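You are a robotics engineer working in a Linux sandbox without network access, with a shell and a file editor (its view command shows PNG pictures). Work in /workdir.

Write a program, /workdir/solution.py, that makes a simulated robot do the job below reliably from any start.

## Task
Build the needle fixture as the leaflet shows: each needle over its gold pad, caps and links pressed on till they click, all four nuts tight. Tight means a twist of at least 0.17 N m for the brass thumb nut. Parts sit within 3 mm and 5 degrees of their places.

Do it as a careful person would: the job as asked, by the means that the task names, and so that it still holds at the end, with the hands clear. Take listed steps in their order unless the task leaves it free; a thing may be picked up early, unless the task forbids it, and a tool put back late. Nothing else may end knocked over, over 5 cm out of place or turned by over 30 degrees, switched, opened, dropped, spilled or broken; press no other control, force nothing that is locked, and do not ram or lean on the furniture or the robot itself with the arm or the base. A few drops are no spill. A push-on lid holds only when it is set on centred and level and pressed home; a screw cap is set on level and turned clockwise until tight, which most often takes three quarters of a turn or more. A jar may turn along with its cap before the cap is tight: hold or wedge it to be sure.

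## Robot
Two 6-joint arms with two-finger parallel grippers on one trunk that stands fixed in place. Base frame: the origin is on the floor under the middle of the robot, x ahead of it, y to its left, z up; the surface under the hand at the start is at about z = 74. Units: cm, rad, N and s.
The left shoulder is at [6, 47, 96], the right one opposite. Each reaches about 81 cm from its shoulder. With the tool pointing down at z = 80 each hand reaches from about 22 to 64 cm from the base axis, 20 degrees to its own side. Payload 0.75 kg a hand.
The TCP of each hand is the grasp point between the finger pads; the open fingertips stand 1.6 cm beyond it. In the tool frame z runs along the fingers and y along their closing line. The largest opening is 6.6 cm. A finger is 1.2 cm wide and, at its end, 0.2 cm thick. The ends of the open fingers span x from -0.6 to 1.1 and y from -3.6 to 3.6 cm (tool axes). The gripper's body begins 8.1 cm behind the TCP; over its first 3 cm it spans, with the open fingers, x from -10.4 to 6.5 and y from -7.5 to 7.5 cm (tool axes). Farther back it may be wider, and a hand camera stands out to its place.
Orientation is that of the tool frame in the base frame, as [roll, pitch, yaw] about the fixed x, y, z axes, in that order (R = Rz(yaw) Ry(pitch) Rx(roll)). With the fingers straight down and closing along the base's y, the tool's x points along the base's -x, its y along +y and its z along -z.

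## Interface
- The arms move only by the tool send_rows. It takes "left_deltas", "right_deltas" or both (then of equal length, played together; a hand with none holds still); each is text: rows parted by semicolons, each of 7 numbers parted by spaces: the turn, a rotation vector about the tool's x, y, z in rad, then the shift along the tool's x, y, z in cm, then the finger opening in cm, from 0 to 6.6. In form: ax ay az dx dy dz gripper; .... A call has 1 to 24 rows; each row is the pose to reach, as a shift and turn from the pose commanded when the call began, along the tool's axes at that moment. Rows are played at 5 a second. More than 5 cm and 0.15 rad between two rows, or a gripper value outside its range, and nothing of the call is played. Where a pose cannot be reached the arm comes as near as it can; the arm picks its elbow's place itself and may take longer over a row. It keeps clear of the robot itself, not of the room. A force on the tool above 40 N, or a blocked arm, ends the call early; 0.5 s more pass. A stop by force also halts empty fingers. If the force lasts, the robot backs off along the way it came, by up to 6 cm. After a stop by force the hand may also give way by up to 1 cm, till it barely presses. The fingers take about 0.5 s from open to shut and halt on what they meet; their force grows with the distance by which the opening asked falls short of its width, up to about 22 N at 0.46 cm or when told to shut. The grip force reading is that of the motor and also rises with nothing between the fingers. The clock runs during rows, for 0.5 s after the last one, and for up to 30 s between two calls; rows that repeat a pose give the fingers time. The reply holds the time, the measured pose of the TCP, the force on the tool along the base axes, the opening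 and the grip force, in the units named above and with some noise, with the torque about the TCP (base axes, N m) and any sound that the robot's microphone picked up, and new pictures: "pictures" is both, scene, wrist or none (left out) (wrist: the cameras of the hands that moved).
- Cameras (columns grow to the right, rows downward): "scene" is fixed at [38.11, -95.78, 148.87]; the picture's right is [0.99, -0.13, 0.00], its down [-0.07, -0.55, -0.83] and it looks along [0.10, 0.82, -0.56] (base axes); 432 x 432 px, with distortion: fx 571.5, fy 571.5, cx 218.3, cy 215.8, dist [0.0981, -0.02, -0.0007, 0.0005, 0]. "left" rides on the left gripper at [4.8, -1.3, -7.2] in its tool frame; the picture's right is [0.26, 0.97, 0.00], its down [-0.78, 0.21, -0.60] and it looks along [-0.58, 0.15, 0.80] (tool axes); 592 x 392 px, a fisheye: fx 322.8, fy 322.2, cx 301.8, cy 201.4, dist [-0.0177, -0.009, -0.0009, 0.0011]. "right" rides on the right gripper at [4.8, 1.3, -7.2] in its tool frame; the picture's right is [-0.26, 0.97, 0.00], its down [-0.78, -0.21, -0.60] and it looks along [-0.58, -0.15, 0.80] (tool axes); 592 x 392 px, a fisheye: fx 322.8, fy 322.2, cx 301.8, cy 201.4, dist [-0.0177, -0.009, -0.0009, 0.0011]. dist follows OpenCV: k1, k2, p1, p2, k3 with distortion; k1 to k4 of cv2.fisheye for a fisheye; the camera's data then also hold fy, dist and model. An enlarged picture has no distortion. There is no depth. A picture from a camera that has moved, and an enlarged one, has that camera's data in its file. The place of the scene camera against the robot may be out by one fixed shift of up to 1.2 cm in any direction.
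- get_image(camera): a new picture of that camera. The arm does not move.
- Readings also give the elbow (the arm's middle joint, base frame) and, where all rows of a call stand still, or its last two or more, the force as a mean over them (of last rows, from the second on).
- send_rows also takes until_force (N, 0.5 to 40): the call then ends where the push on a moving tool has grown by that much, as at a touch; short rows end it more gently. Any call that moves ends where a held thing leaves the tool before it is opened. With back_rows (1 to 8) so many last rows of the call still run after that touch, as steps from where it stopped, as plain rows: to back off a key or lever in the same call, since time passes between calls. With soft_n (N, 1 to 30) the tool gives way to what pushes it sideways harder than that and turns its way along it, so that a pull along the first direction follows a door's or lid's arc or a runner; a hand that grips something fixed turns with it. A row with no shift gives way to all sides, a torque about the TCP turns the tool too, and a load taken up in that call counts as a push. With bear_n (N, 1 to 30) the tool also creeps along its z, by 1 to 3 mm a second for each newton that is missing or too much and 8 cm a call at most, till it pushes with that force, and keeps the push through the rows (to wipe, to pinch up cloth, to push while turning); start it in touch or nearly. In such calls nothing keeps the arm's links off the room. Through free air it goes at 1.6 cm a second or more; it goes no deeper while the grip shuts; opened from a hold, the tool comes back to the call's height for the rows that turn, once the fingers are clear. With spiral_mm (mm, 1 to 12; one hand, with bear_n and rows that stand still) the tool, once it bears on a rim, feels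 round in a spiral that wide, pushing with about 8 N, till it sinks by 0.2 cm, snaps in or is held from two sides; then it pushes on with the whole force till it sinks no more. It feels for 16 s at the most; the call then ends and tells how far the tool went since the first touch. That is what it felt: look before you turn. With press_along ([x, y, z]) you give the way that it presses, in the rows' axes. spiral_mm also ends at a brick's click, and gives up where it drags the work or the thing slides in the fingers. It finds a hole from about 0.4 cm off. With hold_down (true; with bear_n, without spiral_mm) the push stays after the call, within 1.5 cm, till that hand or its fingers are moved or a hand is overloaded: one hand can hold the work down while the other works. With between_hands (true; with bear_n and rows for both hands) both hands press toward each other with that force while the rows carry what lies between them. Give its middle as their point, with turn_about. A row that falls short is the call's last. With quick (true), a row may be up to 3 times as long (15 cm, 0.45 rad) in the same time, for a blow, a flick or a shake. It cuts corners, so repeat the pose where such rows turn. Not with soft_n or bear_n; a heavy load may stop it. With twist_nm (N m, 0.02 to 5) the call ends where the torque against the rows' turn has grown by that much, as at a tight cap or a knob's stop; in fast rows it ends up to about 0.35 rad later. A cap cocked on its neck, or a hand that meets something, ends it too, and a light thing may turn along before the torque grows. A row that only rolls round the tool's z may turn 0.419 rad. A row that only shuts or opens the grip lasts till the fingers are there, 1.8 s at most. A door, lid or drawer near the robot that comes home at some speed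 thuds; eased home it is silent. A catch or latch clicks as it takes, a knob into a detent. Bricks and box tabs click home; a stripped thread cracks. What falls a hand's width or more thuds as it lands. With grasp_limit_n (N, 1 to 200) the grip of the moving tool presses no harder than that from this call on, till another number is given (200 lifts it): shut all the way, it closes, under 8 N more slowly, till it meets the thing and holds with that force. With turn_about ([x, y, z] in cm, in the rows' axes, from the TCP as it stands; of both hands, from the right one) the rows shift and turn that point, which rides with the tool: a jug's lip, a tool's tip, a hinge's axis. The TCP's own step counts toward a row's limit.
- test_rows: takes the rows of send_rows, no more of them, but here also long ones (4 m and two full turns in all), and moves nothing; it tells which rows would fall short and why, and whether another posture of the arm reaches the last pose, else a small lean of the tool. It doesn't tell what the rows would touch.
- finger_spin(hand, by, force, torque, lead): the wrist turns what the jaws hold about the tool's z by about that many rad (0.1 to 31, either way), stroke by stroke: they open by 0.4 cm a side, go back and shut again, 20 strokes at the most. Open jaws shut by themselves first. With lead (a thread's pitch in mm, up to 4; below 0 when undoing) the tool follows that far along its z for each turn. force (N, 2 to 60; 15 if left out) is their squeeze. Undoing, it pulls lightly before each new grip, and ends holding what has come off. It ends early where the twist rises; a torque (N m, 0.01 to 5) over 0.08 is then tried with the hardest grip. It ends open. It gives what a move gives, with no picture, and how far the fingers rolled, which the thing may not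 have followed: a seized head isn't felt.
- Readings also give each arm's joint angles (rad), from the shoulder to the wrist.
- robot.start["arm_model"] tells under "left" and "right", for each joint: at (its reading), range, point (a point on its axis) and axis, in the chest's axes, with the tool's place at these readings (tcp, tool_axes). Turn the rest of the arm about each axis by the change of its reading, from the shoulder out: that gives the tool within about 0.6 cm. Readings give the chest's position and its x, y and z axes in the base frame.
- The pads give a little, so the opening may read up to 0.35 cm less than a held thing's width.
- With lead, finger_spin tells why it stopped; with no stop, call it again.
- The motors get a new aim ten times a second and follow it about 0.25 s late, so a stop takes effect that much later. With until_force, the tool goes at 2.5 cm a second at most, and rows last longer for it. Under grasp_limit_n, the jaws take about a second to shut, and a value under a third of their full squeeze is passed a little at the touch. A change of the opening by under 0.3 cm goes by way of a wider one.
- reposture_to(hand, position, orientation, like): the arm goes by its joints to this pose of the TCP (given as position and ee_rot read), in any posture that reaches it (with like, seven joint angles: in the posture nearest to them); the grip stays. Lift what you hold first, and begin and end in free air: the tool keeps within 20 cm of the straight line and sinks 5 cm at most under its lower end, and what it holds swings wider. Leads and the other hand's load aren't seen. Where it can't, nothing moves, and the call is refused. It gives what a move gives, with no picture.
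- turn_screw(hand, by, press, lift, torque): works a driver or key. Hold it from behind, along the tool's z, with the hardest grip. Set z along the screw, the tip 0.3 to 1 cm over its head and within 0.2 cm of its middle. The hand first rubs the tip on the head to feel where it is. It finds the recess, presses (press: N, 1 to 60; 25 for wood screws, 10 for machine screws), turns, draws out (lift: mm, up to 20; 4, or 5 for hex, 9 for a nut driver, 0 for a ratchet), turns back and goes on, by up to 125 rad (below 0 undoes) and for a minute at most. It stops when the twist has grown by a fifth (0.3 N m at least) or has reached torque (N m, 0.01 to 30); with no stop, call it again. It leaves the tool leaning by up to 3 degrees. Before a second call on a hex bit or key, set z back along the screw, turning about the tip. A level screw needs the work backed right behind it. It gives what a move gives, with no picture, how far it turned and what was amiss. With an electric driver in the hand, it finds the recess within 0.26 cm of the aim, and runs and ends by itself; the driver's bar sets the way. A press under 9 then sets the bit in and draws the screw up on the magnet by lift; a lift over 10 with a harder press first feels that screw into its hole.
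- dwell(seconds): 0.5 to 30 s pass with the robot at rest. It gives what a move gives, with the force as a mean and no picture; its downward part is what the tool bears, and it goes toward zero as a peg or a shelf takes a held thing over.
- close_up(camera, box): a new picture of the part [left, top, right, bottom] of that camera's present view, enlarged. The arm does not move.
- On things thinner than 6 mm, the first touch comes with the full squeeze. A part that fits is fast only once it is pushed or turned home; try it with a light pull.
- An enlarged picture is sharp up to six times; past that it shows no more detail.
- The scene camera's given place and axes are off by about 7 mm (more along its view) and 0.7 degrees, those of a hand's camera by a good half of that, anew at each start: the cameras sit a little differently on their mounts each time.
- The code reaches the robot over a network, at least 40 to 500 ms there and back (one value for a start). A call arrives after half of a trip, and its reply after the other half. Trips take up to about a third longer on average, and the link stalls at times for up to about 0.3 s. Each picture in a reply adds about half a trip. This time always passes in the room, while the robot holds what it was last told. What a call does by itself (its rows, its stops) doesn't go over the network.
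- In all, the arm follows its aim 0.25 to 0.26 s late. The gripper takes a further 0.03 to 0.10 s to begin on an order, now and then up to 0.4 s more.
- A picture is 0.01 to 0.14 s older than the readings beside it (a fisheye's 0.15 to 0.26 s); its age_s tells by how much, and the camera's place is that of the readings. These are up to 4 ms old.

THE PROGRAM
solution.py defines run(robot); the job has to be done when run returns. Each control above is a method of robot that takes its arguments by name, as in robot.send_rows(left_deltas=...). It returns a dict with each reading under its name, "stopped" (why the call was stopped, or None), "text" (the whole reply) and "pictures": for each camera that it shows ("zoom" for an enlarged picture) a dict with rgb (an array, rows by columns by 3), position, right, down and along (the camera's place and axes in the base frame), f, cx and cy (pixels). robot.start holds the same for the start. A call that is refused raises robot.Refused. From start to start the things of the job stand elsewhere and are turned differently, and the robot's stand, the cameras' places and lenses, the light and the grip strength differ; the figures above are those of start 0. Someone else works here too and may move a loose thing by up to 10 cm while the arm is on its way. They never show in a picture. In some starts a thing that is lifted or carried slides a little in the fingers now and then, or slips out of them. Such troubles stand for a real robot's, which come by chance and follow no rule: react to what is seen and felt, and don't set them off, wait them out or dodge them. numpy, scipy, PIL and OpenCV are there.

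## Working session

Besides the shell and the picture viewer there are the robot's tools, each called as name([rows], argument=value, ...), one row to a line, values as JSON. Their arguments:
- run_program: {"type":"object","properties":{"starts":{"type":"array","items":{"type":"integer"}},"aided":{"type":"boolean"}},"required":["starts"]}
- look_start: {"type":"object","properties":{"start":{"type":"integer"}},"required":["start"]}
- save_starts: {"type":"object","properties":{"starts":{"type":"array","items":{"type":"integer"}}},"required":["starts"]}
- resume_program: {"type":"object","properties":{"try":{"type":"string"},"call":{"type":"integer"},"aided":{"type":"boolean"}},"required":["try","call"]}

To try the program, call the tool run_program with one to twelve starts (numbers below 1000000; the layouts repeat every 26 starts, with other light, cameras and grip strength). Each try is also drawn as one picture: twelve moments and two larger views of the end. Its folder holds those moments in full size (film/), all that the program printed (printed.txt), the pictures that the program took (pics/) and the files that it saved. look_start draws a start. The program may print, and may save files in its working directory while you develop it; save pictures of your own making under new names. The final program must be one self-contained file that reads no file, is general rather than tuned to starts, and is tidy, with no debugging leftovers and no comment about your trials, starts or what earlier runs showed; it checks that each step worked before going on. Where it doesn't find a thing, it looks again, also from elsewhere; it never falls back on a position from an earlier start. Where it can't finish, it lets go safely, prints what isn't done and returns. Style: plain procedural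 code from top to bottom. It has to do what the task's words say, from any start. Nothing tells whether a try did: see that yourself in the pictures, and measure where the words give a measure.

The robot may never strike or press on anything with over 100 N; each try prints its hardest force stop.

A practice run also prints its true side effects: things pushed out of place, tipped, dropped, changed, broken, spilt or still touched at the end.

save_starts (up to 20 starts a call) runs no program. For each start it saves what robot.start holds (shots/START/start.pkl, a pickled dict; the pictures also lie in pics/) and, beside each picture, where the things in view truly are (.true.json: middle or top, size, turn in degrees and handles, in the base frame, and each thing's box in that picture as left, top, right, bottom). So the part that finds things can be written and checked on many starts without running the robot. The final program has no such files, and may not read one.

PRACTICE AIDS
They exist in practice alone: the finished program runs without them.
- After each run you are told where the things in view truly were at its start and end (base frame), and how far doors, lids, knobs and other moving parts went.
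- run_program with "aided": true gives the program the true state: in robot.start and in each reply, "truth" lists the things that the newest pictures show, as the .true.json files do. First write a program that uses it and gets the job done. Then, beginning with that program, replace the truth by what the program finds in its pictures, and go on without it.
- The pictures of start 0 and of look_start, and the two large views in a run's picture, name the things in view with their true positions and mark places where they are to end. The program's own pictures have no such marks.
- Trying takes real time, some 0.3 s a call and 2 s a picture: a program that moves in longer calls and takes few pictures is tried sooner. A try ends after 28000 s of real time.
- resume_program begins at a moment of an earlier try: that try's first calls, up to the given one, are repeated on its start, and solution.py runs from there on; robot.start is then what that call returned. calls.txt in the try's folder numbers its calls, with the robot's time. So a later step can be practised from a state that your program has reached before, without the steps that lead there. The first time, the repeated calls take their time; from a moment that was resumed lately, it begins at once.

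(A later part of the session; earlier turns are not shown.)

```bash
cd /workdir; cat src/50_shapes.py src/55_map.py
```

```text
# ---------------------------------------------------------------- shapes

def circle(x, y, z, radius):
    angle = np.linspace(0, 2 * np.pi, int(np.clip(radius * 40, 4, 48)), endpoint=False)
    return np.c_[x + radius * np.cos(angle), y + radius * np.sin(angle), z + 0 * angle,
                 -np.sin(angle), np.cos(angle), 0 * angle]


def rectangle(x, y, z, half_x, half_y):
    corners = [(x + i * half_x, y + j * half_y, z) for i, j in ((1, 1), (-1, 1), (-1, -1), (1, -1), (1, 1))]
    return np.concatenate([line(a, b, 0.25, 0.1) for a, b in zip(corners, corners[1:])])


@cache
def outline(mark):
    return circle(*mark) if len(mark) == 4 else rectangle(*mark)


def solid_edges(solid, eye):
    x, y, bottom, top, *size = solid
    if len(size) == 1:
        toward = np.arctan2(eye[1] - y, eye[0] - x)
        spread = np.arccos(min(1.0, size[0] / (np.hypot(eye[0] - x, eye[1] - y) + 1e-9)))
        posts = [(x + size[0] * np.cos(a), y + size[0] * np.sin(a)) for a in (toward + spread, toward - spread)]
    else:
        posts = [(x + i * size[0], y + j * size[1]) for i in (-1, 1) for j in (-1, 1)]
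    side_on = np.hypot(eye[0] - x, eye[1] - y) / np.linalg.norm(eye - [x, y, top])
    edges = [line((*post, bottom), (*post, top), 0.15 / side_on, 0.1) for post in posts if (top - bottom) * side_on > 0.3]
    return np.concatenate(edges + [outline((x, y, z, *size)) for z in (top, bottom)])


def hidden(points, eye, solids, grow=-0.02):
    """Which points lie behind or in one of the solids, seen from eye."""
    way = eye - points
    way[np.abs(way) < 1e-9] = 1e-9
    out = np.zeros(len(points), bool)
    for x, y, bottom, top, *size in solids:
        at = points - [x, y, (bottom + top) / 2]
        half = np.array([size[0], size[-1], (top - bottom) / 2]) + grow
        ends = np.array([(-half - at) / way, (half - at) / way])
        enter, leave = ends.min(axis=0).max(axis=1), ends.max(axis=0).min(axis=1)
        if len(size) == 1:
            a, b = (way[:, :2] ** 2).sum(axis=1), (way[:, :2] * at[:, :2]).sum(axis=1)
            root = np.sqrt(np.maximum(b * b - a * ((at[:, :2] ** 2).sum(axis=1) - half[0] ** 2), 0))
            enter, leave = np.maximum(enter, (-b - root) / a), np.minimum(leave, (-b + root) / a)
        out |= np.maximum(enter, 0) < leave
    return out


def edges_from(shape, pose, eye):
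    """Points with directions on those edges of a shape at pose that can be seen from eye."""
    eye = apply(inv(pose), eye)
    edges = np.concatenate([solid_edges(solid, eye) for solid in shape["solids"]]
                           + [outline(mark) for mark in shape["marks"]])
    edges = edges[~hidden(edges[:, :3], eye, shape["solids"])]
    return np.c_[apply(pose, edges[:, :3]), edges[:, 3:] @ pose[:3, :3].T]


@cache
def filling(solid, share, spacing):
    """Points that fill the inner share of a solid."""
    x, y, bottom, top, *size = solid
    half = np.array([size[0], size[-1], (top - bottom) / 2]) * share
    points = np.stack(np.meshgrid(*[np.linspace(-h, h, int(2 * h / spacing) + 2) for h in half]), axis=3).reshape(-1, 3)
    if len(size) == 1:
        points[:, :2] *= np.minimum(1, half[0] / (np.linalg.norm(points[:, :2], axis=1, keepdims=True) + 1e-9))
    return points + [x, y, (bottom + top) / 2]


def body_of(shape, spacing=0.4):
    return np.concatenate([filling(solid, 1.0, spacing) for solid in shape["solids"]])


def core_of(shape):
    """Points that show in the shape's own colour from any side."""
    bulky = [solid for solid in shape["solids"] if solid[-1] > 0.25]
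    return np.concatenate([filling(solid, 0.7, 1.0) for solid in bulky])


def middle_of(shape):
    body = body_of(shape, 20.0)
    return (body.min(axis=0) + body.max(axis=0)) / 2


def radius_of(shape):
    return np.linalg.norm(body_of(shape) - middle_of(shape), axis=1).max()


def run_on(shape, pose, edges):
    """The shape's lengthwise edges drawn on past its ends, where none should show."""
    axis, ends = pose[:3, 0], body_of(shape)[:, 0]
    long = edges[np.abs(edges[:, 3:] @ axis) > 0.999]
    moved = np.concatenate([long + np.r_[way * 0.4 * np.ptp(ends) * axis, 0, 0, 0] for way in (-1, 1)])
    along = (moved[:, :3] - pose[:3, 3]) @ axis
    return moved[((along < ends.min() - 0.3) | (along > ends.max() + 0.3)) & (shape["period"] > 0)]


def resting(shape, rest):
    """The shape's pose as it lies on or over the table, its middle over the origin."""
    T = frame(R=rot([0, rest[1], 0]) @ rot([rest[0], 0, 0]))
    middle = apply(T, middle_of(shape))
    return shifted(T, [-middle[0], -middle[1], TABLE + rest[2] - apply(T, body_of(shape))[:, 2].min()])


# ---------------------------------------------------------------- a shape's place in pictures

def likeness(image, colour):
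    """From 1 where the picture has that colour to 0 where it clearly has not; black is judged against what is round it."""
    red, green, blue = np.log(image.astype(np.float32) + 10).transpose(2, 0, 1)
    bright = np.maximum(np.maximum(red, green), blue)
    if colour == "black":
        bright -= max(0.0, np.percentile(bright, 70) - 5.0)
    values = (red - green, blue - green, bright)
    off = sum(np.abs(np.clip(value, low, high) - value) for value, (low, high) in zip(values, COLOURS[colour]))
    return np.clip(1 - off / 0.12, 0, 1)


def edge_field(image):
    """Each pixel's edge as a vector at twice its angle, of a length that saturates at 1."""
    level = np.sqrt(cv2.GaussianBlur(image.astype(np.float32), (0, 0), 0.6) + 20)
    du, dv = cv2.Sobel(level, -1, 1, 0), cv2.Sobel(level, -1, 0, 1)
    field = np.dstack([(du * du - dv * dv).sum(axis=2), 2 * (du * dv).sum(axis=2)])
    strength = np.linalg.norm(field, axis=2, keepdims=True)
    return field / (strength + (1.0 + 2.0 * np.sqrt(np.percentile(strength, 30))) ** 2)


def doubled(directions):
    """What edge_field shows along lines that run in these directions."""
    angle = 2 * np.arctan2(directions[:, 1], directions[:, 0])
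    return -np.c_[np.cos(angle), np.sin(angle)]


def balanced(expected):
    """Weights that add up to 1 and keep edges of one direction from outvoting the rest."""
    weights = np.exp(6 * (expected @ expected.T - 1)).sum(axis=1) ** -0.7
    return weights / weights.sum()


def evidence(view, colour):
    """Edges and colour in one picture, blank where fingers are."""
    layers = np.dstack([edge_field(view["rgb"]), likeness(view["rgb"], colour) - 0.5])
    return (layers * (view["clear"] > 0.008)[..., None]).astype(np.float32)


def spot(view, shape, rest, centre, radius):
    """Likely poses of a shape that rests so, within radius of centre, each with a score."""
    pose = resting(shape, rest)
    edges = edges_from(shape, pose, np.array([0.01, 0.01, 1000.0]))
    blanks = run_on(shape, pose, edges)
    scale = np.clip(32 / radius_of(shape), 5, 8)
    half = int(radius_of(shape) * scale) + 2
    low = np.asarray(centre)[:2] - radius - half / scale
    _, pixels = from_above(view, low, low + 2 * (radius + half / scale), np.median(edges[:, 2]), scale)
    shrink = np.median(np.linalg.norm(np.diff(pixels[::8], axis=1), axis=2))
    flat = {"rgb": sample(softened(view, 0.4 * shrink), pixels), "clear": sample(view["clear"], pixels)}
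    layers = cv2.GaussianBlur(evidence(flat, shape["colour"]), (0, 0), 0.7)
    rows, columns = np.nonzero(layers[half:-half, half:-half, 2] > 0.2)
    if len(rows) < 12:
        return []
    first = np.maximum([rows.min() - half, columns.min() - half], 0)
    layers = layers[first[0]:rows.max() + 3 * half, first[1]:columns.max() + 3 * half]
    size = [fft.next_fast_len(n, real=True) for n in layers.shape[:2]]
    spectrum = fft.rfft2(layers.transpose(2, 0, 1), size)
    period = shape["period"] if rest[0] % np.pi == 0 and rest[1] % np.pi == 0 else 2 * np.pi
    score = np.zeros(np.subtract(layers.shape[:2], 2 * half), np.float32)
    turn = score.copy()
    core, weights = apply(pose, core_of(shape)), balanced(doubled(edges[:, 3:]))
    for yaw in np.linspace(0, period, int(period * radius_of(shape) * scale / 2.2) + 1, endpoint=False):
        R, kernel = rot_z(yaw), np.zeros((2 * half + 1, 2 * half + 1, 3), np.float32)
        expected = np.c_[doubled((edges[:, 3:] @ R.T)[:, 1::-1]), np.zeros(len(edges))]
        for points, values in ((edges[:, :3], expected * weights[:, None]), (core, np.array([0, 0, 0.3 / len(core)]))):
            i, j = half - np.round((points @ R.T)[:, :2] * scale).astype(int).T
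            np.add.at(kernel, (i, j), values)
        match = fft.irfft2((spectrum * fft.rfft2(kernel.transpose(2, 0, 1), size)).sum(axis=0), size)
        match = match[2 * half:len(layers), 2 * half:layers.shape[1]]
        turn[match > score] = yaw
        score = np.maximum(score, match)
    found = []
    for i, j in np.argwhere((score == cv2.dilate(score, np.ones((7, 7)))) & (score > 0.38)):
        R = rot_z(turn[i, j])
        spots = ((blanks[:, :3] @ R.T)[:, :2] * scale + [i + half, j + half])[:, ::-1]
        found.append((score[i, j] - running_on(layers, spots, (blanks[:, 3:] @ R.T)[:, 1::-1]),
                      flat_frame(*(low + (first + [i, j] + half) / scale), 0, turn[i, j]) @ pose))
    return found


def running_on(layers, pixels, directions):
    """The penalty for edges that show along these blank lines."""
    if not len(pixels):
        return 0.0
    return 0.5 * max(0.0, (sample(layers, pixels[None])[0, :, :2] * doubled(directions)).sum(axis=1).mean())


def pixel_motion(view, points, centre):
    """Pixels of points, and how they move with a shift and a turn about centre."""
    pixels = project(view, points)
    by_shift = np.stack([project(view, points + 1e-3 * e) - pixels for e in np.eye(3)], axis=2) / 1e-3
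    return pixels, np.concatenate([by_shift, np.cross((points - centre)[:, None], by_shift)], axis=2)


def nudged(pose, centre, step):
    R = rot(step[3:])
    return frame(centre + R @ (pose[:3, 3] - centre) + step[:3], R @ pose[:3, :3])


def agreement(cut, layers, shape, pose, steps):
    """How well edges and colour agree with the shape at each of some steps away from pose."""
    centre = apply(pose, middle_of(shape))
    edges = edges_from(shape, pose, cut["frame"][:3, 3])
    pixels, motion = pixel_motion(cut, np.r_[edges[:, :3], apply(pose, core_of(shape))], centre)
    count = len(edges)
    expected = doubled((motion[:count, :, :3] @ edges[:, 3:, None])[..., 0])
    seen = sample(layers, pixels + (steps @ motion.reshape(-1, 6).T).reshape(len(steps), -1, 2))
    clear = shown(cut, pixels, 0.008)
    weights = balanced(expected)
    return ((seen[:, :count, :2] * expected).sum(axis=2) @ weights / max(clear[:count] @ weights, cut["least"]),
            seen[:, count:, 2].sum(axis=1) / max(clear[count:].sum(), 0.4 * (len(pixels) - count)) + 0.5)


def hunt(cuts, shape, pose, spread, blurs=(3.0, 3.0, 2.0, 1.2, 1.2, 0.6), count=250):
    """A random search that closes in on the pose that agrees best; spread may be a matrix."""
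    root = np.diag(spread) if np.ndim(spread) == 1 else spread
    for blur in blurs:
        steps = RANDOM.normal(size=(count, len(root))) @ root
        steps[0] = 0
        score = 0
        for cut in cuts:
            if blur not in cut:
                cut[blur] = cv2.GaussianBlur(cut["layers"], (0, 0), blur)
            edges, colour = agreement(cut, cut[blur], shape, pose, steps)
            score = score + edges + 0.25 * colour
        best = steps[np.argsort(-score)[:count // 14]]
        step = best[:count // 40].mean(axis=0)
        pose = nudged(pose, apply(pose, middle_of(shape)), step)
        root = np.linalg.qr(np.r_[(best - step) / np.sqrt(len(best)), 0.3 * root], mode="r")
    return pose


def fit(cuts, shape, pose, prior, spread, reaches=(5, 3, 2, 2)):
    """Lays the shape's edges on those of the pictures, within spread of the pose prior; spread may be a matrix."""
    middle, root = middle_of(shape), np.diag(spread) if np.ndim(spread) == 1 else spread
    for reach in reaches:
        centre = apply(pose, middle)
        off = np.r_[centre - apply(prior, middle), rot_vector(pose[:3, :3] @ prior[:3, :3].T)] @ np.linalg.pinv(root)
        rows, gaps = [], []
        for cut in cuts:
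            edges = edges_from(shape, pose, cut["frame"][:3, 3])
            found_at, across, found = find_edges(cut, edges, reach)
            pixels, motion = pixel_motion(cut, edges[:, :3], centre)
            found &= shown(cut, pixels, 0.008)
            rows.append((across[:, None] @ motion)[found, 0] @ root.T)
            gaps.append(((found_at - pixels) * across).sum(axis=1)[found])
        rows, gaps, step = np.concatenate(rows), np.concatenate(gaps), np.zeros(len(root))
        for _ in range(4):
            weight = 2.0 / np.sqrt((1 + ((gaps - rows @ step) / (reach / 4)) ** 2) * (1 + len(gaps) / len(cuts)))
            step = np.linalg.lstsq(np.r_[rows * weight[:, None], np.eye(len(root))], np.r_[gaps * weight, -off], rcond=None)[0]
        pose = nudged(pose, centre, step @ root)
    return pose


def cuts_around(views, shape, pose, extra, scale):
    cuts = [cut_out(view, apply(pose, middle_of(shape)), radius_of(shape) + extra, scale) for view in views]
    return [dict(cut, layers=evidence(cut, shape["colour"])) for cut in cuts]


def rate(cuts, shape, pose):
    """The share of the shape's edges, and of its colour, that the pictures show."""
    return np.mean([agreement(cut, cut["layers"], shape, pose, np.zeros((1, 6))) for cut in cuts], axis=0)[:, 0]


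def merit_of(views, kind, pose):
    """How sure it is that a part lies at pose: its edges and colour show, end where it ends, and it is borne."""
    shape = SHAPES[kind]
    cuts = cuts_around(views, shape, pose, 0.8 * radius_of(shape), np.clip(100 / radius_of(shape), 18, 30))
    shares = np.array([rate([cut], shape, pose) for cut in cuts])
    merit = shares[:, 0].mean() - 0.8 * max(0.0, 0.5 - shares[:, 1].max())
    for cut in cuts:
        blanks = run_on(shape, pose, edges_from(shape, pose, cut["frame"][:3, 3]))
        pixels = project(cut, blanks[:, :3])
        merit -= running_on(cut["layers"], pixels, project(cut, blanks[:, :3] + 0.01 * blanks[:, 3:]) - pixels) / len(cuts)
    lowest = apply(pose, body_of(shape))[:, 2].min() - TABLE
    steep = abs(pose[2, 0]) - 0.72 if "arm" in kind else 0.0
    return merit - 0.2 * max(0.0, -0.5 - lowest, lowest - 5.5, 5 * steep)


def rolled(pose, angle):
    """A needle arm's pose turned about its bar."""
    return pose @ frame((0, 0, 0.44), rot([angle, 0, 0])) @ frame((0, 0, -0.44))


def wrong_way_up(view, shape, pose):
    """Whether the view shows a needle on an arm's upper face, or none on its lower face."""
    root = shape["solids"][2][0]
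    way = apply(inv(pose), view["frame"][:3, 3]) - [root, 0, 0.44]
    x, y = np.mgrid[-1.3:0.11:0.05, -0.12:0.13:0.04].reshape(2, -1)
    pixels = project(view, apply(pose, np.c_[root + x, y, np.full(x.size, 0.44 + 0.42 * np.sign(way[2]))]))
    if abs(way[2]) < 0.7 * np.linalg.norm(way) or not shown(view, pixels).all():
        return False
    level = np.log(sample(softened(view, 0.04 * view["f"] / np.linalg.norm(way)), pixels[None])[0] + 10.0)
    blotch = np.percentile(np.abs(level - np.median(level, axis=0)).max(axis=1)[x > -0.15], 70)
    note("    blotch %.2f up %.2f" % (blotch, way[2] / np.linalg.norm(way)))  #D
    return blotch > 0.2 if way[2] > 0 else blotch < 0.1


def best_of(cuts, shape, poses):
    return max(poses, key=lambda pose: rate(cuts, shape, pose) @ [1, 0.3])


def make_out(views, kind, guesses, slack, depth=0.0, tilt=0.0):
    """The pose of a part that agrees best with the views, from some guesses."""
    shape = SHAPES[kind]
    scale = np.clip(75 / radius_of(shape), 14, 28)
    cuts = cuts_around(views, shape, guesses[0], 2.5 * slack + depth + 1.0, scale)
    turn = 0.08 if shape["period"] or lean_of(guesses[0]) > 0.3 else 0.0
    search = np.array([slack, slack, depth, tilt, tilt, turn])
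    rough = best_of(cuts, shape, [hunt(cuts, shape, guess, search) for guess in guesses])
    cuts = cuts_around(views, shape, rough, 0.4, 1.6 * scale)
    return fit(cuts, shape, rough, guesses[0], search * [10, 10, 2, 2, 2, 5] + [0, 0, 0.07, 0.003, 0.003, 0])


def make_out_arm(views, kind, guess, rolls):
    """The same for a needle arm, which may lie at any height and slant and on any side."""
    shape = SHAPES[kind]
    middle = apply(guess, middle_of(shape))
    back = (views[0]["frame"][:3, 3] - middle) / (views[0]["frame"][2, 3] - middle[2])
    cuts = cuts_around(views, shape, guess, 3.0, 11)
    search = np.r_[np.diag([0.3, 0.3, 0.1, 0.2, 0.2, 0.08]), [np.r_[0.5 * back, 0, 0, 0]]]
    flipped = nudged(guess, middle, np.array([0, 0, 0, 0, 0, np.pi]))
    starts = [shifted(pose, height * back) for pose in (guess, flipped) for height in (0.0, 1.0)]
    rough = best_of(cuts, shape, [hunt(cuts, shape, start, search) for start in starts])
    cuts = cuts_around(views, shape, rough, 1.6, 22)
    poses = []
    for angle in np.linspace(0, 2 * np.pi, rolls, endpoint=False):
        search = np.r_[np.diag([0.12, 0.12, 0.12, 0.03, 0.03, 0.02]), [np.r_[0, 0, 0, 0.25 * rough[:3, 0]]]]
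        pose = hunt(cuts, shape, rolled(rough, angle), search, (3.0, 2.0, 1.2, 0.6))
        poses.append(fit(cuts, shape, pose, pose, np.array([1, 1, 1, 0.3, 0.3, 0.3])))
    doubts = [0.08 * sum(wrong_way_up(cut, shape, pose) for cut in cuts) - 0.02 * pose[2, 2] for pose in poses]
    return poses[np.argmax([rate(cuts, shape, pose) @ [1, 0.3] for pose in poses] - np.array(doubts))]


# ---------------------------------------------------------------- a map of the table

def map_points(z, step=1):
    x, y = np.mgrid[0:MAP_SIZE[0]:step, 0:MAP_SIZE[1]:step] * CELL + MAP_LOW[:, None, None]
    return np.dstack([x, y, np.full(x.shape, z)])


def cells_of(points):
    cells = np.clip(np.round((points[..., :2] - MAP_LOW) / CELL).astype(int), 0, np.subtract(MAP_SIZE, 1))
    return cells[..., 0], cells[..., 1]


def widened(layer, distance):
    size = 2 * int(round(distance / CELL)) + 1
    return cv2.dilate(layer.astype(np.float32), cv2.getStructuringElement(cv2.MORPH_ELLIPSE, (size, size)))


def table_colour(views, plate):
    """The table's colour for one camera, taken from round the base."""
    corners = plate_corners(plate, 3.0, TABLE - PLATE_TOP)
    ring = np.concatenate([line(a, b, 0.5)[:, :3] for a, b in zip(corners, np.roll(corners, 1, axis=0))])
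    colours = []
    for view in views:
        pixels = project(view, ring)
        colours.append(sample(view["rgb"], pixels[None])[0][shown(view, pixels)])
    colours = np.log(np.concatenate(colours) + 10.0)
    grey = np.ptp(colours, axis=1) < 0.2
    colours = colours[grey] if grey.sum() > 20 else colours
    return np.median(colours[colours[:, 1] >= np.percentile(colours[:, 1], 40)], axis=0)


def bare_table(view, colour):
    """The pixels that show the table: wide, smooth stretches of its colour."""
    level = np.log(softened(view, 0.7 + view["f"] / 900) + 10) - colour
    slope = np.hypot(cv2.Sobel(level, -1, 1, 0), cv2.Sobel(level, -1, 0, 1)).max(axis=2) / 8 * view["f"] / 34
    bare = (np.ptp(level, axis=2) < 0.1) & (np.abs(level[..., 1] + 0.05) < 0.42) & (slope < 0.35) & (view["clear"] > 0.015)
    _, labels, stats, _ = cv2.connectedComponentsWithStats(bare.astype(np.uint8), connectivity=4)
    return (bare & (stats[labels, cv2.CC_STAT_AREA] > (0.2 * view["f"]) ** 2)).astype(np.uint8)


def note_table(bench, view, colour):
    """Strikes from the map whatever the view looks through on its way to the bare table."""
    bare = bare_table(view, colour)
    points = map_points(TABLE)
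    bench["free"] |= sample(bare, project(view, points.reshape(-1, 3)).reshape(MAP_SIZE + (2,))) > 0
    for level, z in zip(bench["solid"], LEVELS):
        points = map_points(TABLE + z, 2)[level]
        if len(points):
            pixels = np.clip(project(view, points), 0, np.subtract(bare.shape[::-1], 1)).astype(int)
            level[level] = bare[pixels[:, 1], pixels[:, 0]] == 0


def heights(things):
    """How high some shapes, each at its pose, stand over each cell of the table."""
    layer = np.zeros(MAP_SIZE, np.float32)
    for shape, pose in things:
        points = apply(pose, body_of(shape, 0.18))
        np.maximum.at(layer, cells_of(points), np.maximum(points[:, 2] - TABLE, 0.05))
    return layer


def shapes_of(parts):
    return [(SHAPES[part["kind"]], part["pose"]) for part in parts]


def on_base(bench, plate):
    """The base and what is fitted to it, were it at plate."""
    return [(BASE, plate)] + [(SHAPES[part["kind"]], plate @ part["goal"]) for part in bench["fitted"]]


def note_clutter(bench):
    """Notes where things that are no part of the job stand, and how high they may be."""
    bench["free"] |= widened(heights(on_base(bench, bench["plate"]) + shapes_of(bench["parts"])) > 0, 1.2) > 0
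    _, labels, stats, _ = cv2.connectedComponentsWithStats((~bench["free"]).astype(np.uint8))
    bench["free"] |= stats[labels, cv2.CC_STAT_AREA] < 1.5 / CELL ** 2
    top = cv2.resize(np.cumprod(bench["solid"], axis=0).sum(axis=0).astype(np.float32), MAP_SIZE[::-1])
    bench["front edge"] = np.argmax(bench["free"].sum(axis=1) > 30 / CELL) + int(1.5 / CELL)
    top[:bench["front edge"]] = 0
    bench["clutter"] = top * ~bench["free"]


def obstacles(things, clutter):
    """Height maps of what the hand must not touch, should keep off, had better keep off, and might touch."""
    layer = heights(things)
    layer[:int((OWN_STAND - MAP_LOW[0]) / CELL)] = 10
    layers = np.dstack([layer, widened(layer, 0.5), widened(layer, 1.2), clutter])
    return np.where(layers > 0, layers, [-0.4, -1, -1, -1]).astype(np.float32)
```

```bash
cd /workdir; cat src/57_stock.py src/60_plan.py
```

```text
# ---------------------------------------------------------------- the loose parts

def place_of(part):
    return apply(part["pose"], middle_of(SHAPES[part["kind"]]))


def box_round(centre, radius):
    return np.asarray(centre) + radius * np.r_[np.eye(3), -np.eye(3)]


def look_at(robot, arm, part, extra):
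    return look(robot, arm, box_round(place_of(part), radius_of(SHAPES[part["kind"]]) + extra))


def over_plate(plate, points, extra=0.0):
    return (np.abs(apply(inv(plate), points)[..., :2]) < PLATE_HALF + extra).all(axis=-1)


def others_than(bench, part):
    return [other for other in bench["parts"] if other is not part]


def lacking(bench, kind):
    return sum(part["kind"] == kind for part in bench["parts"] + bench["fitted"]) < SHAPES[kind]["count"]


def taken(bench, kind, pose):
    """Whether a known part fills the room of one at pose."""
    core = apply(pose, core_of(SHAPES[kind]))
    known = on_base(bench, bench["plate"])[1:] + shapes_of(bench["parts"])
    return any((cKDTree(apply(T, body_of(shape))).query(core)[0] < 0.4).mean() > 0.4 for shape, T in known)


def views_of(views, centre, radius):
    """The views that show most of a ball, the nearest to straight above it first."""
    def fault(view):
        way = view["frame"][:3, 3] - centre
        return 3 * (1 - shown(view, project(view, box_round(centre, radius))).mean()) - way[2] / np.linalg.norm(way)
    return [view for view in sorted(views, key=fault) if fault(view) < 0.2]


def hemmed_in(bench, kind, pose):
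    """The doubt about a part with no bare table round it; only the needle arms have a rack to lie on."""
    if "arm" in kind:
        return 0.0
    around = circle(0, 0, 0, radius_of(SHAPES[kind]) + 1.0)[:, :3] + apply(pose, middle_of(SHAPES[kind]))
    return 0.6 * max(0.0, 0.45 - (bench["free"][cells_of(around)] | over_plate(bench["plate"], around)).mean())


def examine(bench, views, kind, guess, rolls):
    """A part fitted to the views near guess, with its merit."""
    if "arm" in kind:
        pose = make_out_arm(views, kind, guess, rolls)
        return {"kind": kind, "pose": pose, "merit": merit_of(views, kind, pose) - 0.08 * (len(views) == 1)}
    depth = 0.8 if over_plate(bench["plate"], apply(guess, middle_of(SHAPES[kind]))) else 0.05
    groups = [views] if depth > 0.5 else [[view] for view in views]
    poses = [make_out(group, kind, [guess], 0.3, depth, depth / 10) for group in groups]
    merits = [merit_of(group, kind, pose) for group, pose in zip(groups, poses)]
    pose = poses[np.argmax(merits)]
    return {"kind": kind, "pose": pose, "merit": 0.7 * max(merits) + 0.3 * min(merits) - hemmed_in(bench, kind, pose)}


def inspect(robot, bench, part):
    """The part as two close views show it, in whichever way it rests."""
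    kind, centre = part["kind"], place_of(part)
    arm, views = call_on(robot, bench, nearest_arm(bench, centre)), []
    for lean, roll in ((0.0, 0.3), (0.35, -0.35), (0.2, 0.0)):
        if len(views) < 2 and view_from(robot, arm, centre, 23, 0.3, lean, 0.0, roll):
            views.append(look_at(robot, arm, part, 2.0))
    if not views:
        return part
    finds = [examine(bench, views, kind, part["pose"], 4)]
    if finds[0]["merit"] < SURE and "arm" not in kind:
        for rest in SHAPES[kind]["rests"]:
            spots = sorted(spot(views[0], SHAPES[kind], rest, centre, 1.5), key=lambda item: -item[0])
            finds += [examine(bench, views, kind, pose, 4) for _, pose in spots[:1]]
    return max(finds, key=lambda find: find["merit"])


def candidates(bench, views, kind, rest, anywhere):
    """The best places for a part that rests so, each fitted to its view and to one more."""
    shape, finds, tried = SHAPES[kind], [], []
    spots = [(score - hemmed_in(bench, kind, pose), pose, view) for view in views
             for score, pose in spot(view, shape, rest, view["target"], 11)]
    for score, pose, view in sorted(spots, key=lambda item: -item[0]):
        centre = apply(pose, middle_of(shape))
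        if score < 0.4 or len(tried) >= shape["count"] + 4 or sum(f["merit"] > SURE + 0.1 for f in finds) >= shape["count"]:
            break
        if (all(np.linalg.norm((centre - other)[:2]) > 0.3 * radius_of(shape) + 0.7 for other in tried)
                and (anywhere or not over_plate(bench["plate"], centre, -1.0)) and not taken(bench, kind, pose)):
            tried.append(centre)
            second = views_of([other for other in views if other is not view], centre, 0.8 * radius_of(shape))[:1]
            finds.append(examine(bench, [view] + second, kind, pose, 1 if lean_of(pose) < 1 else 2))
    return finds


def take_stock(robot, bench, views, kind, anywhere):
    """Adds the parts of a kind that the views show, trying the likeliest rest first and looking closer when in doubt."""
    finds, looks = [], 0
    for rest in SHAPES[kind]["rests"] + [None]:
        if rest and lacking(bench, kind):
            finds = sorted(finds + candidates(bench, views, kind, rest, anywhere), key=lambda find: -find["merit"])
        while finds and finds[0]["merit"] > (LIKELY if rest else 0.38) and lacking(bench, kind) and looks < 6:
            find = finds.pop(0)
            before = find  #D
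            if not taken(bench, kind, find["pose"]) and (find["merit"] < SURE or "arm" in kind):
                find, looks = inspect(robot, bench, find), looks + 1
                note("inspect %s %.2f -> %.2f" % (kind, before["merit"], find["merit"]), place_of(find).round(1), "lean %.0f" % np.degrees(lean_of(find["pose"])))  #D
            if find["merit"] > LIKELY + 0.05 and not taken(bench, kind, find["pose"]):
                bench["parts"].append(find)


def survey(robot, bench, targets, kinds, turn=0.0, anywhere=False):
    """Looks down on each target, maps the table there and looks for what is lacking of these kinds."""
    TAG[0] = "survey"  #D
    views = []
    for target in targets:
        arm = call_on(robot, bench, nearest_arm(bench, target))
        view = look_down(robot, arm, target, turn)
        if view is not None:
            note_table(bench, view, arm["table"])
            views.append(view)
    TAG[0] = "inspect"  #D
    for kind in kinds:
        take_stock(robot, bench, views, kind, anywhere)
    note_clutter(bench)


def search(robot, bench, kind):
    """Looks for a lacking part where it was last seen, then round that place, then all over the table."""
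    everywhere = apply(bench["first plate"], np.c_[SURVEY, np.zeros(len(SURVEY))])
    rounds = [(everywhere, 0.4), (everywhere + [4, -5, 0], -0.4)]
    if kind in bench["last seen"]:
        last = bench["last seen"][kind]
        rounds = [(last + [[0, -4, 0], [0, 4, 0]], 0.0), (last + [[8, 8, 0], [8, -8, 0], [-8, -8, 0], [-8, 8, 0]], 0.5)] + rounds
    known = len(bench["parts"])
    for targets, turn in rounds:
        if len(bench["parts"]) == known:
            note("search", kind, len(targets))  #D
            survey(robot, bench, targets, [kind], turn, True)
    return len(bench["parts"]) > known


def lose(bench, part):
    """Strikes off a part that isn't where it was thought to be, so that it is looked for next."""
    bench["parts"] = others_than(bench, part)
    bench["last seen"][part["kind"]] = place_of(part)
    bench["lost"].append(part["kind"])


def lying_on(bench, part):
    """A part that lies on this one, or None."""
    mine = heights(shapes_of([part]))
    for other in others_than(bench, part):
        if "arm" in other["kind"] and place_of(other)[2] > place_of(part)[2]:
            if ((heights(shapes_of([other])) > 0) & (mine > 0)).sum() > 3:
                return other
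    return None


# ---------------------------------------------------------------- choosing grips and places

@cache
def grips_for(kind):
    """All the ways to hold a kind of part, in its axes; swivel is an axis about which the pads leave it free."""
    grips = []
    for touch, (across, past), (wide, high), turns, most, rolls, skews, cost in GRIPS[kind.split()[-1]]:
        leans = np.arange(-int(most / 0.15), int(most / 0.15) + 1) * 0.15
        for turn, lean, roll, (tilt, twist), spare in product(turns, leans, rolls, skews, (1.6, 0.8)):
            side, hand = frame(touch, rot([roll, 0, 0])), hand_frame((0, 0, 0), turn, lean) @ frame((across, 0, past))
            width = wide * abs(np.cos(roll)) + high * abs(np.sin(roll))
            span = width + 0.6 * abs(tilt) + 2.0 * abs(twist)
            extra = 0.8 * (spare < 1) + 5 * (abs(lean) > 0.46 and cost < 5) + 20 * abs(tilt) + 26 * abs(twist)
            grips.append((side @ hand, side @ frame(R=rot([tilt, 0, twist])) @ hand, touch, (0, 0, "arm" in kind and width > 1.5),
                          width, span, min(OPEN, span + spare), 0.45 - 0.5 * abs(tilt), cost + extra))
    return np.array(grips, dtype=[("frame", float, (4, 4)), ("approach", float, (4, 4)), ("touch", float, 3), ("swivel", float, 3)]
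                    + [(name, float) for name in ("width", "span", "opening", "give", "cost")])


def off_table(tips, grips):
    """The fingertips' frames raised so that the open fingers clear the table, and the cost of so shallow a grip."""
    drop = 0.5 * np.abs(tips[..., 2, 0]) + (grips["opening"] / 2 + 0.18) * np.abs(tips[..., 2, 1])
    lift = np.maximum(0, TABLE + 0.12 + drop - tips[..., 2, 3])
    tips = tips.copy()
    tips[..., 2, 3] += lift
    return tips, np.where(lift < grips["give"], 3 * lift, np.inf)


@cache
def hand_points():
    """Points on the hand, and how each moves along y with the width held and with the opening."""
    low, high = np.array(FINGER_HULLS[0]).reshape(2, 4, 3)
    high = high[[0, 2, 1, 3]]
    finger = np.concatenate([low + t * (high - low) for t in (0, 0.15, 0.3, 0.5, 0.75, 1)])
    outer = np.tile([0, 0, 0.5, 0.5], 6)
    still = np.zeros(len(HAND_BODY))
    return (np.r_[finger, finger * [1, -1, 1], HAND_BODY], np.r_[0.5 - outer, outer - 0.5, still], np.r_[outer, -outer, still])


def hand_costs(arm, tips, grips, layers):
    """How awkward each of some fingertip frames is: leaning, near the joints' stops or near things; inf if it won't do."""
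    shape = tips.shape[:-2]
    tips, grips = tips.reshape(-1, 4, 4), np.broadcast_to(grips, shape).ravel()
    costs = np.full(len(tips), np.inf)
    rows = np.nonzero(tips[:, 2, 2] < -0.6)[0]
    margin = margin_of(arm, rough_joints(arm, tips[rows]))
    rows, margin = rows[margin > 0], margin[margin > 0]
    points, by_width, by_opening = hand_points()
    for first in range(0, len(rows), 2000):
        some, slack = rows[first:first + 2000], margin[first:first + 2000]
        local = np.tile(points, (len(some), 1, 1))
        local[..., 1] += grips["width"][some, None] * by_width + grips["opening"][some, None] * by_opening
        world = local @ tips[some, :3, :3].transpose(0, 2, 1) + tips[some, None, :3, 3]
        depth = (layers[cells_of(world)] - (world[..., 2:] - TABLE)).clip(0)
        near = depth.max(axis=1).clip(0, 0.5)[:, 1:3] @ [4, 1.2] + 3 * np.tanh(depth[..., 3].sum(axis=1) / 12)
        cost = near + 5 * (1 + tips[some, 2, 2]) + 6 * np.maximum(0, 0.2 - slack) + 500 * np.maximum(0, 0.03 - slack)
        costs[some] = np.where(depth[..., 0].max(axis=1) > 0.1, np.inf, cost)
    return costs.reshape(shape)


def clutter_near(bench, point):
    """The clutter's heights; what a part at point lies on or beside can't be high."""
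    near = np.linalg.norm(map_points(0)[..., :2] - point[:2], axis=2) < 3.5
    return np.where(near, bench["clutter"].clip(0, 2.0), bench["clutter"])


def room_for(bench, part):
    things = on_base(bench, bench["plate"]) + shapes_of(others_than(bench, part))
    return obstacles(things, clutter_near(bench, place_of(part)))


def pick_costs(arm, part, layers):
    """The cost of taking a part with each of its grips."""
    grips = grips_for(part["kind"])
    tips, shallow = off_table(part["pose"] @ grips["approach"], grips)
    costs = hand_costs(arm, tips, grips, layers) + grips["cost"] + shallow
    for tip in part.get("failed", []):
        costs += 4 * np.exp(-(np.abs(tips - tip)[:, :3] ** 2).sum(axis=(1, 2)))
    return costs


def turns_of(kind):
    period = SHAPES[kind]["period"] or np.pi / 12
    return np.array([frame(R=rot_z(turn)) for turn in np.arange(0, 2 * np.pi - 1e-3, period)])


def site_costs(bench, arm, step, grips, plate):
    """The cost of fitting a part, held with each of the grips, at each of the turns at which it fits."""
    kind, goal, _ = step
    tips = (plate @ flat_frame(*goal) @ turns_of(kind))[:, None] @ grips["frame"]
    costs = hand_costs(arm, tips, grips, obstacles(on_base(bench, plate), bench["clutter"])) + 8 * (1 + tips[..., 2, 2])
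    roll = -arm["sign"] * rough_joints(arm, tips)[..., 5]
    return costs + (3 * np.maximum(0, roll + 0.3) if kind == "nut" else 0.1 * np.abs(roll))


def fitting_costs(bench, arm, step, plate):
    """The same for all the grips of a part, at the best turn."""
    grips = grips_for(step[0])
    costs = np.full(len(grips), np.inf)
    costs[grips["cost"] < 5] = site_costs(bench, arm, step, grips[grips["cost"] < 5], plate).min(axis=0)
    return costs


def direct_way(bench, part, step):
    """The cost, the arm and the grip with which a part is best taken and fitted in one go."""
    layers, ways = room_for(bench, part), []
    for arm in bench["arms"]:
        costs = pick_costs(arm, part, layers) + fitting_costs(bench, arm, step, bench["plate"])
        ways.append((costs.min(), arm, grips_for(part["kind"])[costs.argmin()]))
    return min(ways, key=lambda way: way[0])


def free_places(bench, arm, part, rest):
    """Random poses in which a part could be set down, and how cramped each is."""
    shape = SHAPES[part["kind"]]
    used = heights(on_base(bench, bench["plate"]) + shapes_of(others_than(bench, part))) > 0
    room = cv2.distanceTransform((bench["free"] & ~used & ~bench["reserved"]).astype(np.uint8), cv2.DIST_L2, 5) * CELL
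    reach = np.linalg.norm(map_points(0)[..., :2] - arm["points"][1, :2], axis=2)
    spots = map_points(0)[(room > 1.0) & (reach < 70) & (map_points(0)[..., 0] < bench["first plate"][0, 3] + 9)]
    if not len(spots):
        return np.zeros((0, 4, 4)), np.zeros(0)
    poses = np.tile(np.eye(4), (8000, 1, 1))
    poses[:, :3, 3] = RANDOM.choice(spots, len(poses))
    poses[:, :3, :3] = Rotation.from_rotvec(RANDOM.uniform(-np.pi, np.pi, (len(poses), 1)) * [0, 0, 1]).as_matrix()
    poses = poses @ resting(shape, rest)
    body = body_of(shape, 1.2)
    gaps = room[cells_of(body @ poses[:, :3, :3].transpose(0, 2, 1) + poses[:, None, :3, 3])].min(axis=1)
    chosen = np.nonzero(gaps > 0.7)[0][:700]
    return poses[chosen], 1.5 * np.maximum(0, 2.0 - gaps[chosen])


def fewer(costs, count):
    """The indices of some of the cheapest of the finite costs, chosen with a little chance."""
    order = np.argsort(costs + RANDOM.uniform(0, 2.5, len(costs)))[:count]
    return order[np.isfinite(costs[order])]


def onward_costs(bench, step, poses, layers, upright):
    """The cost of going on from each pose: of fitting the part from there, or else of standing it up."""
    grips = grips_for(step[0])
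    site = apply(bench["planned plate"], step[1][:3])
    worker = nearest_arm(bench, site)
    costs = 25 + 0.5 * np.abs(np.linalg.norm(poses[:, :2, 3] - worker["points"][1, :2], axis=1) - 45)
    for arm in bench["arms"]:
        after = fitting_costs(bench, arm, step, bench["planned plate"]) if upright else np.where(
            grips["frame"][:, 2, 2] < -0.65, 8.0, np.inf)
        down = np.min(poses[:1, 2, :3] @ grips["frame"][:, :3, 2].T, axis=0) < -0.6
        some = fewer(np.where(down, after + grips["cost"], np.inf), 50)
        if len(some):
            tips, shallow = off_table(poses[:, None] @ grips["approach"][some], grips[some])
            then = hand_costs(arm, tips, grips[some], layers) + shallow + (after + grips["cost"])[some]
            costs = np.minimum(costs, then.min(axis=1))
    return costs


def tipping(tips):
    """Whether one finger lies so far over the other that it tips a part over as the hand draws away."""
    return np.abs(tips[..., 2, 1]) > 0.72


def drawn_aside(tips):
    """The fingertips' frames drawn level toward the lower finger's side."""
    aside = tips.copy()
    aside[..., :2, 3] -= 5 * tips[..., :2, 1] * tips[..., 2:3, 1]
    return aside


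def ways_down(kind):
    """The rests in which a part may be let go, each with the rest that it is then tipped into and a cost."""
    upright = SHAPES[kind]["rests"][0]
    ways = [(upright, upright, 0), ((np.pi, 0, 0), (np.pi, 0, 0), 80)]
    for side in (-1, 1):
        lying, aslant = (side * QUARTER, 0.07 * ("arm" in kind), 0), (side * 0.35, 0, 0)
        ways.append((lying, lying, 40))
        if "arm" in kind:
            ways += [((side * 0.7, -0.1, 0), upright, 8), ((side * 2.27, 0.07, 0), lying, 48)]
        if kind == "cap":
            ways.append((aslant, aslant, 8))
    return sorted(ways, key=lambda way: way[2])


def best_put(bench, arm, part, grips, costs):
    """The cost, the grip and the pose with which a part is best set down on its way to the base."""
    shape, step = SHAPES[part["kind"]], next(step for step in STEPS[len(bench["fitted"]):] if step[0] == part["kind"])
    layers = obstacles(on_base(bench, bench["plate"]) + shapes_of(others_than(bench, part)), bench["clutter"])
    strict = layers.copy()
    strict[..., 0] = np.maximum(layers[..., 2], widened((bench["clutter"] + 1.5) * ~bench["free"], 1.2) - 0.4)
    best = (np.inf, None, None)
    for rest, outcome, extra in ways_down(part["kind"]):
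        tips = resting(shape, rest) @ grips["frame"]
        suited = tipping(tips) & (grips["touch"][:, 0] < 3) if rest != outcome else ~tipping(tips)
        some = fewer(np.where((tips[:, 2, 2] < -0.6) & suited, costs, np.inf), 20)
        if not len(some) or costs[some].min() + extra > best[0] - 3:
            continue
        poses, cramped = free_places(bench, arm, part, rest)
        tips = poses[:, None] @ grips["frame"][some]
        totals = hand_costs(arm, tips, grips[some], layers if rest == outcome else strict) + costs[some] + cramped[:, None]
        if rest != outcome:
            totals += hand_costs(arm, drawn_aside(tips), grips[some], strict) + cramped[:, None]
        able = np.isfinite(totals).any(axis=1)
        if able.any():
            poses, totals = poses[able], totals[able]
            ends = poses @ inv(resting(shape, rest)) @ resting(shape, outcome)
            far = np.linalg.norm(poses[:, :2, 3] - place_of(part)[:2], axis=1)
            totals += (onward_costs(bench, step, ends, layers, extra < 20) + extra + 0.02 * far)[:, None]
            i, j = np.unravel_index(totals.argmin(), totals.shape)
            best = min(best, (totals[i, j], grips[some[j]], poses[i]), key=lambda way: way[0])
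    return best


def relay_way(bench, part):
    """The cost, the arm and the grip with which a part is best taken to a better place."""
    layers, ways = room_for(bench, part), []
    for arm in bench["arms"]:
        cost, grip, _ = best_put(bench, arm, part, grips_for(part["kind"]), pick_costs(arm, part, layers))
        ways.append((cost, arm, grip))
    return min(ways, key=lambda way: way[0])
```

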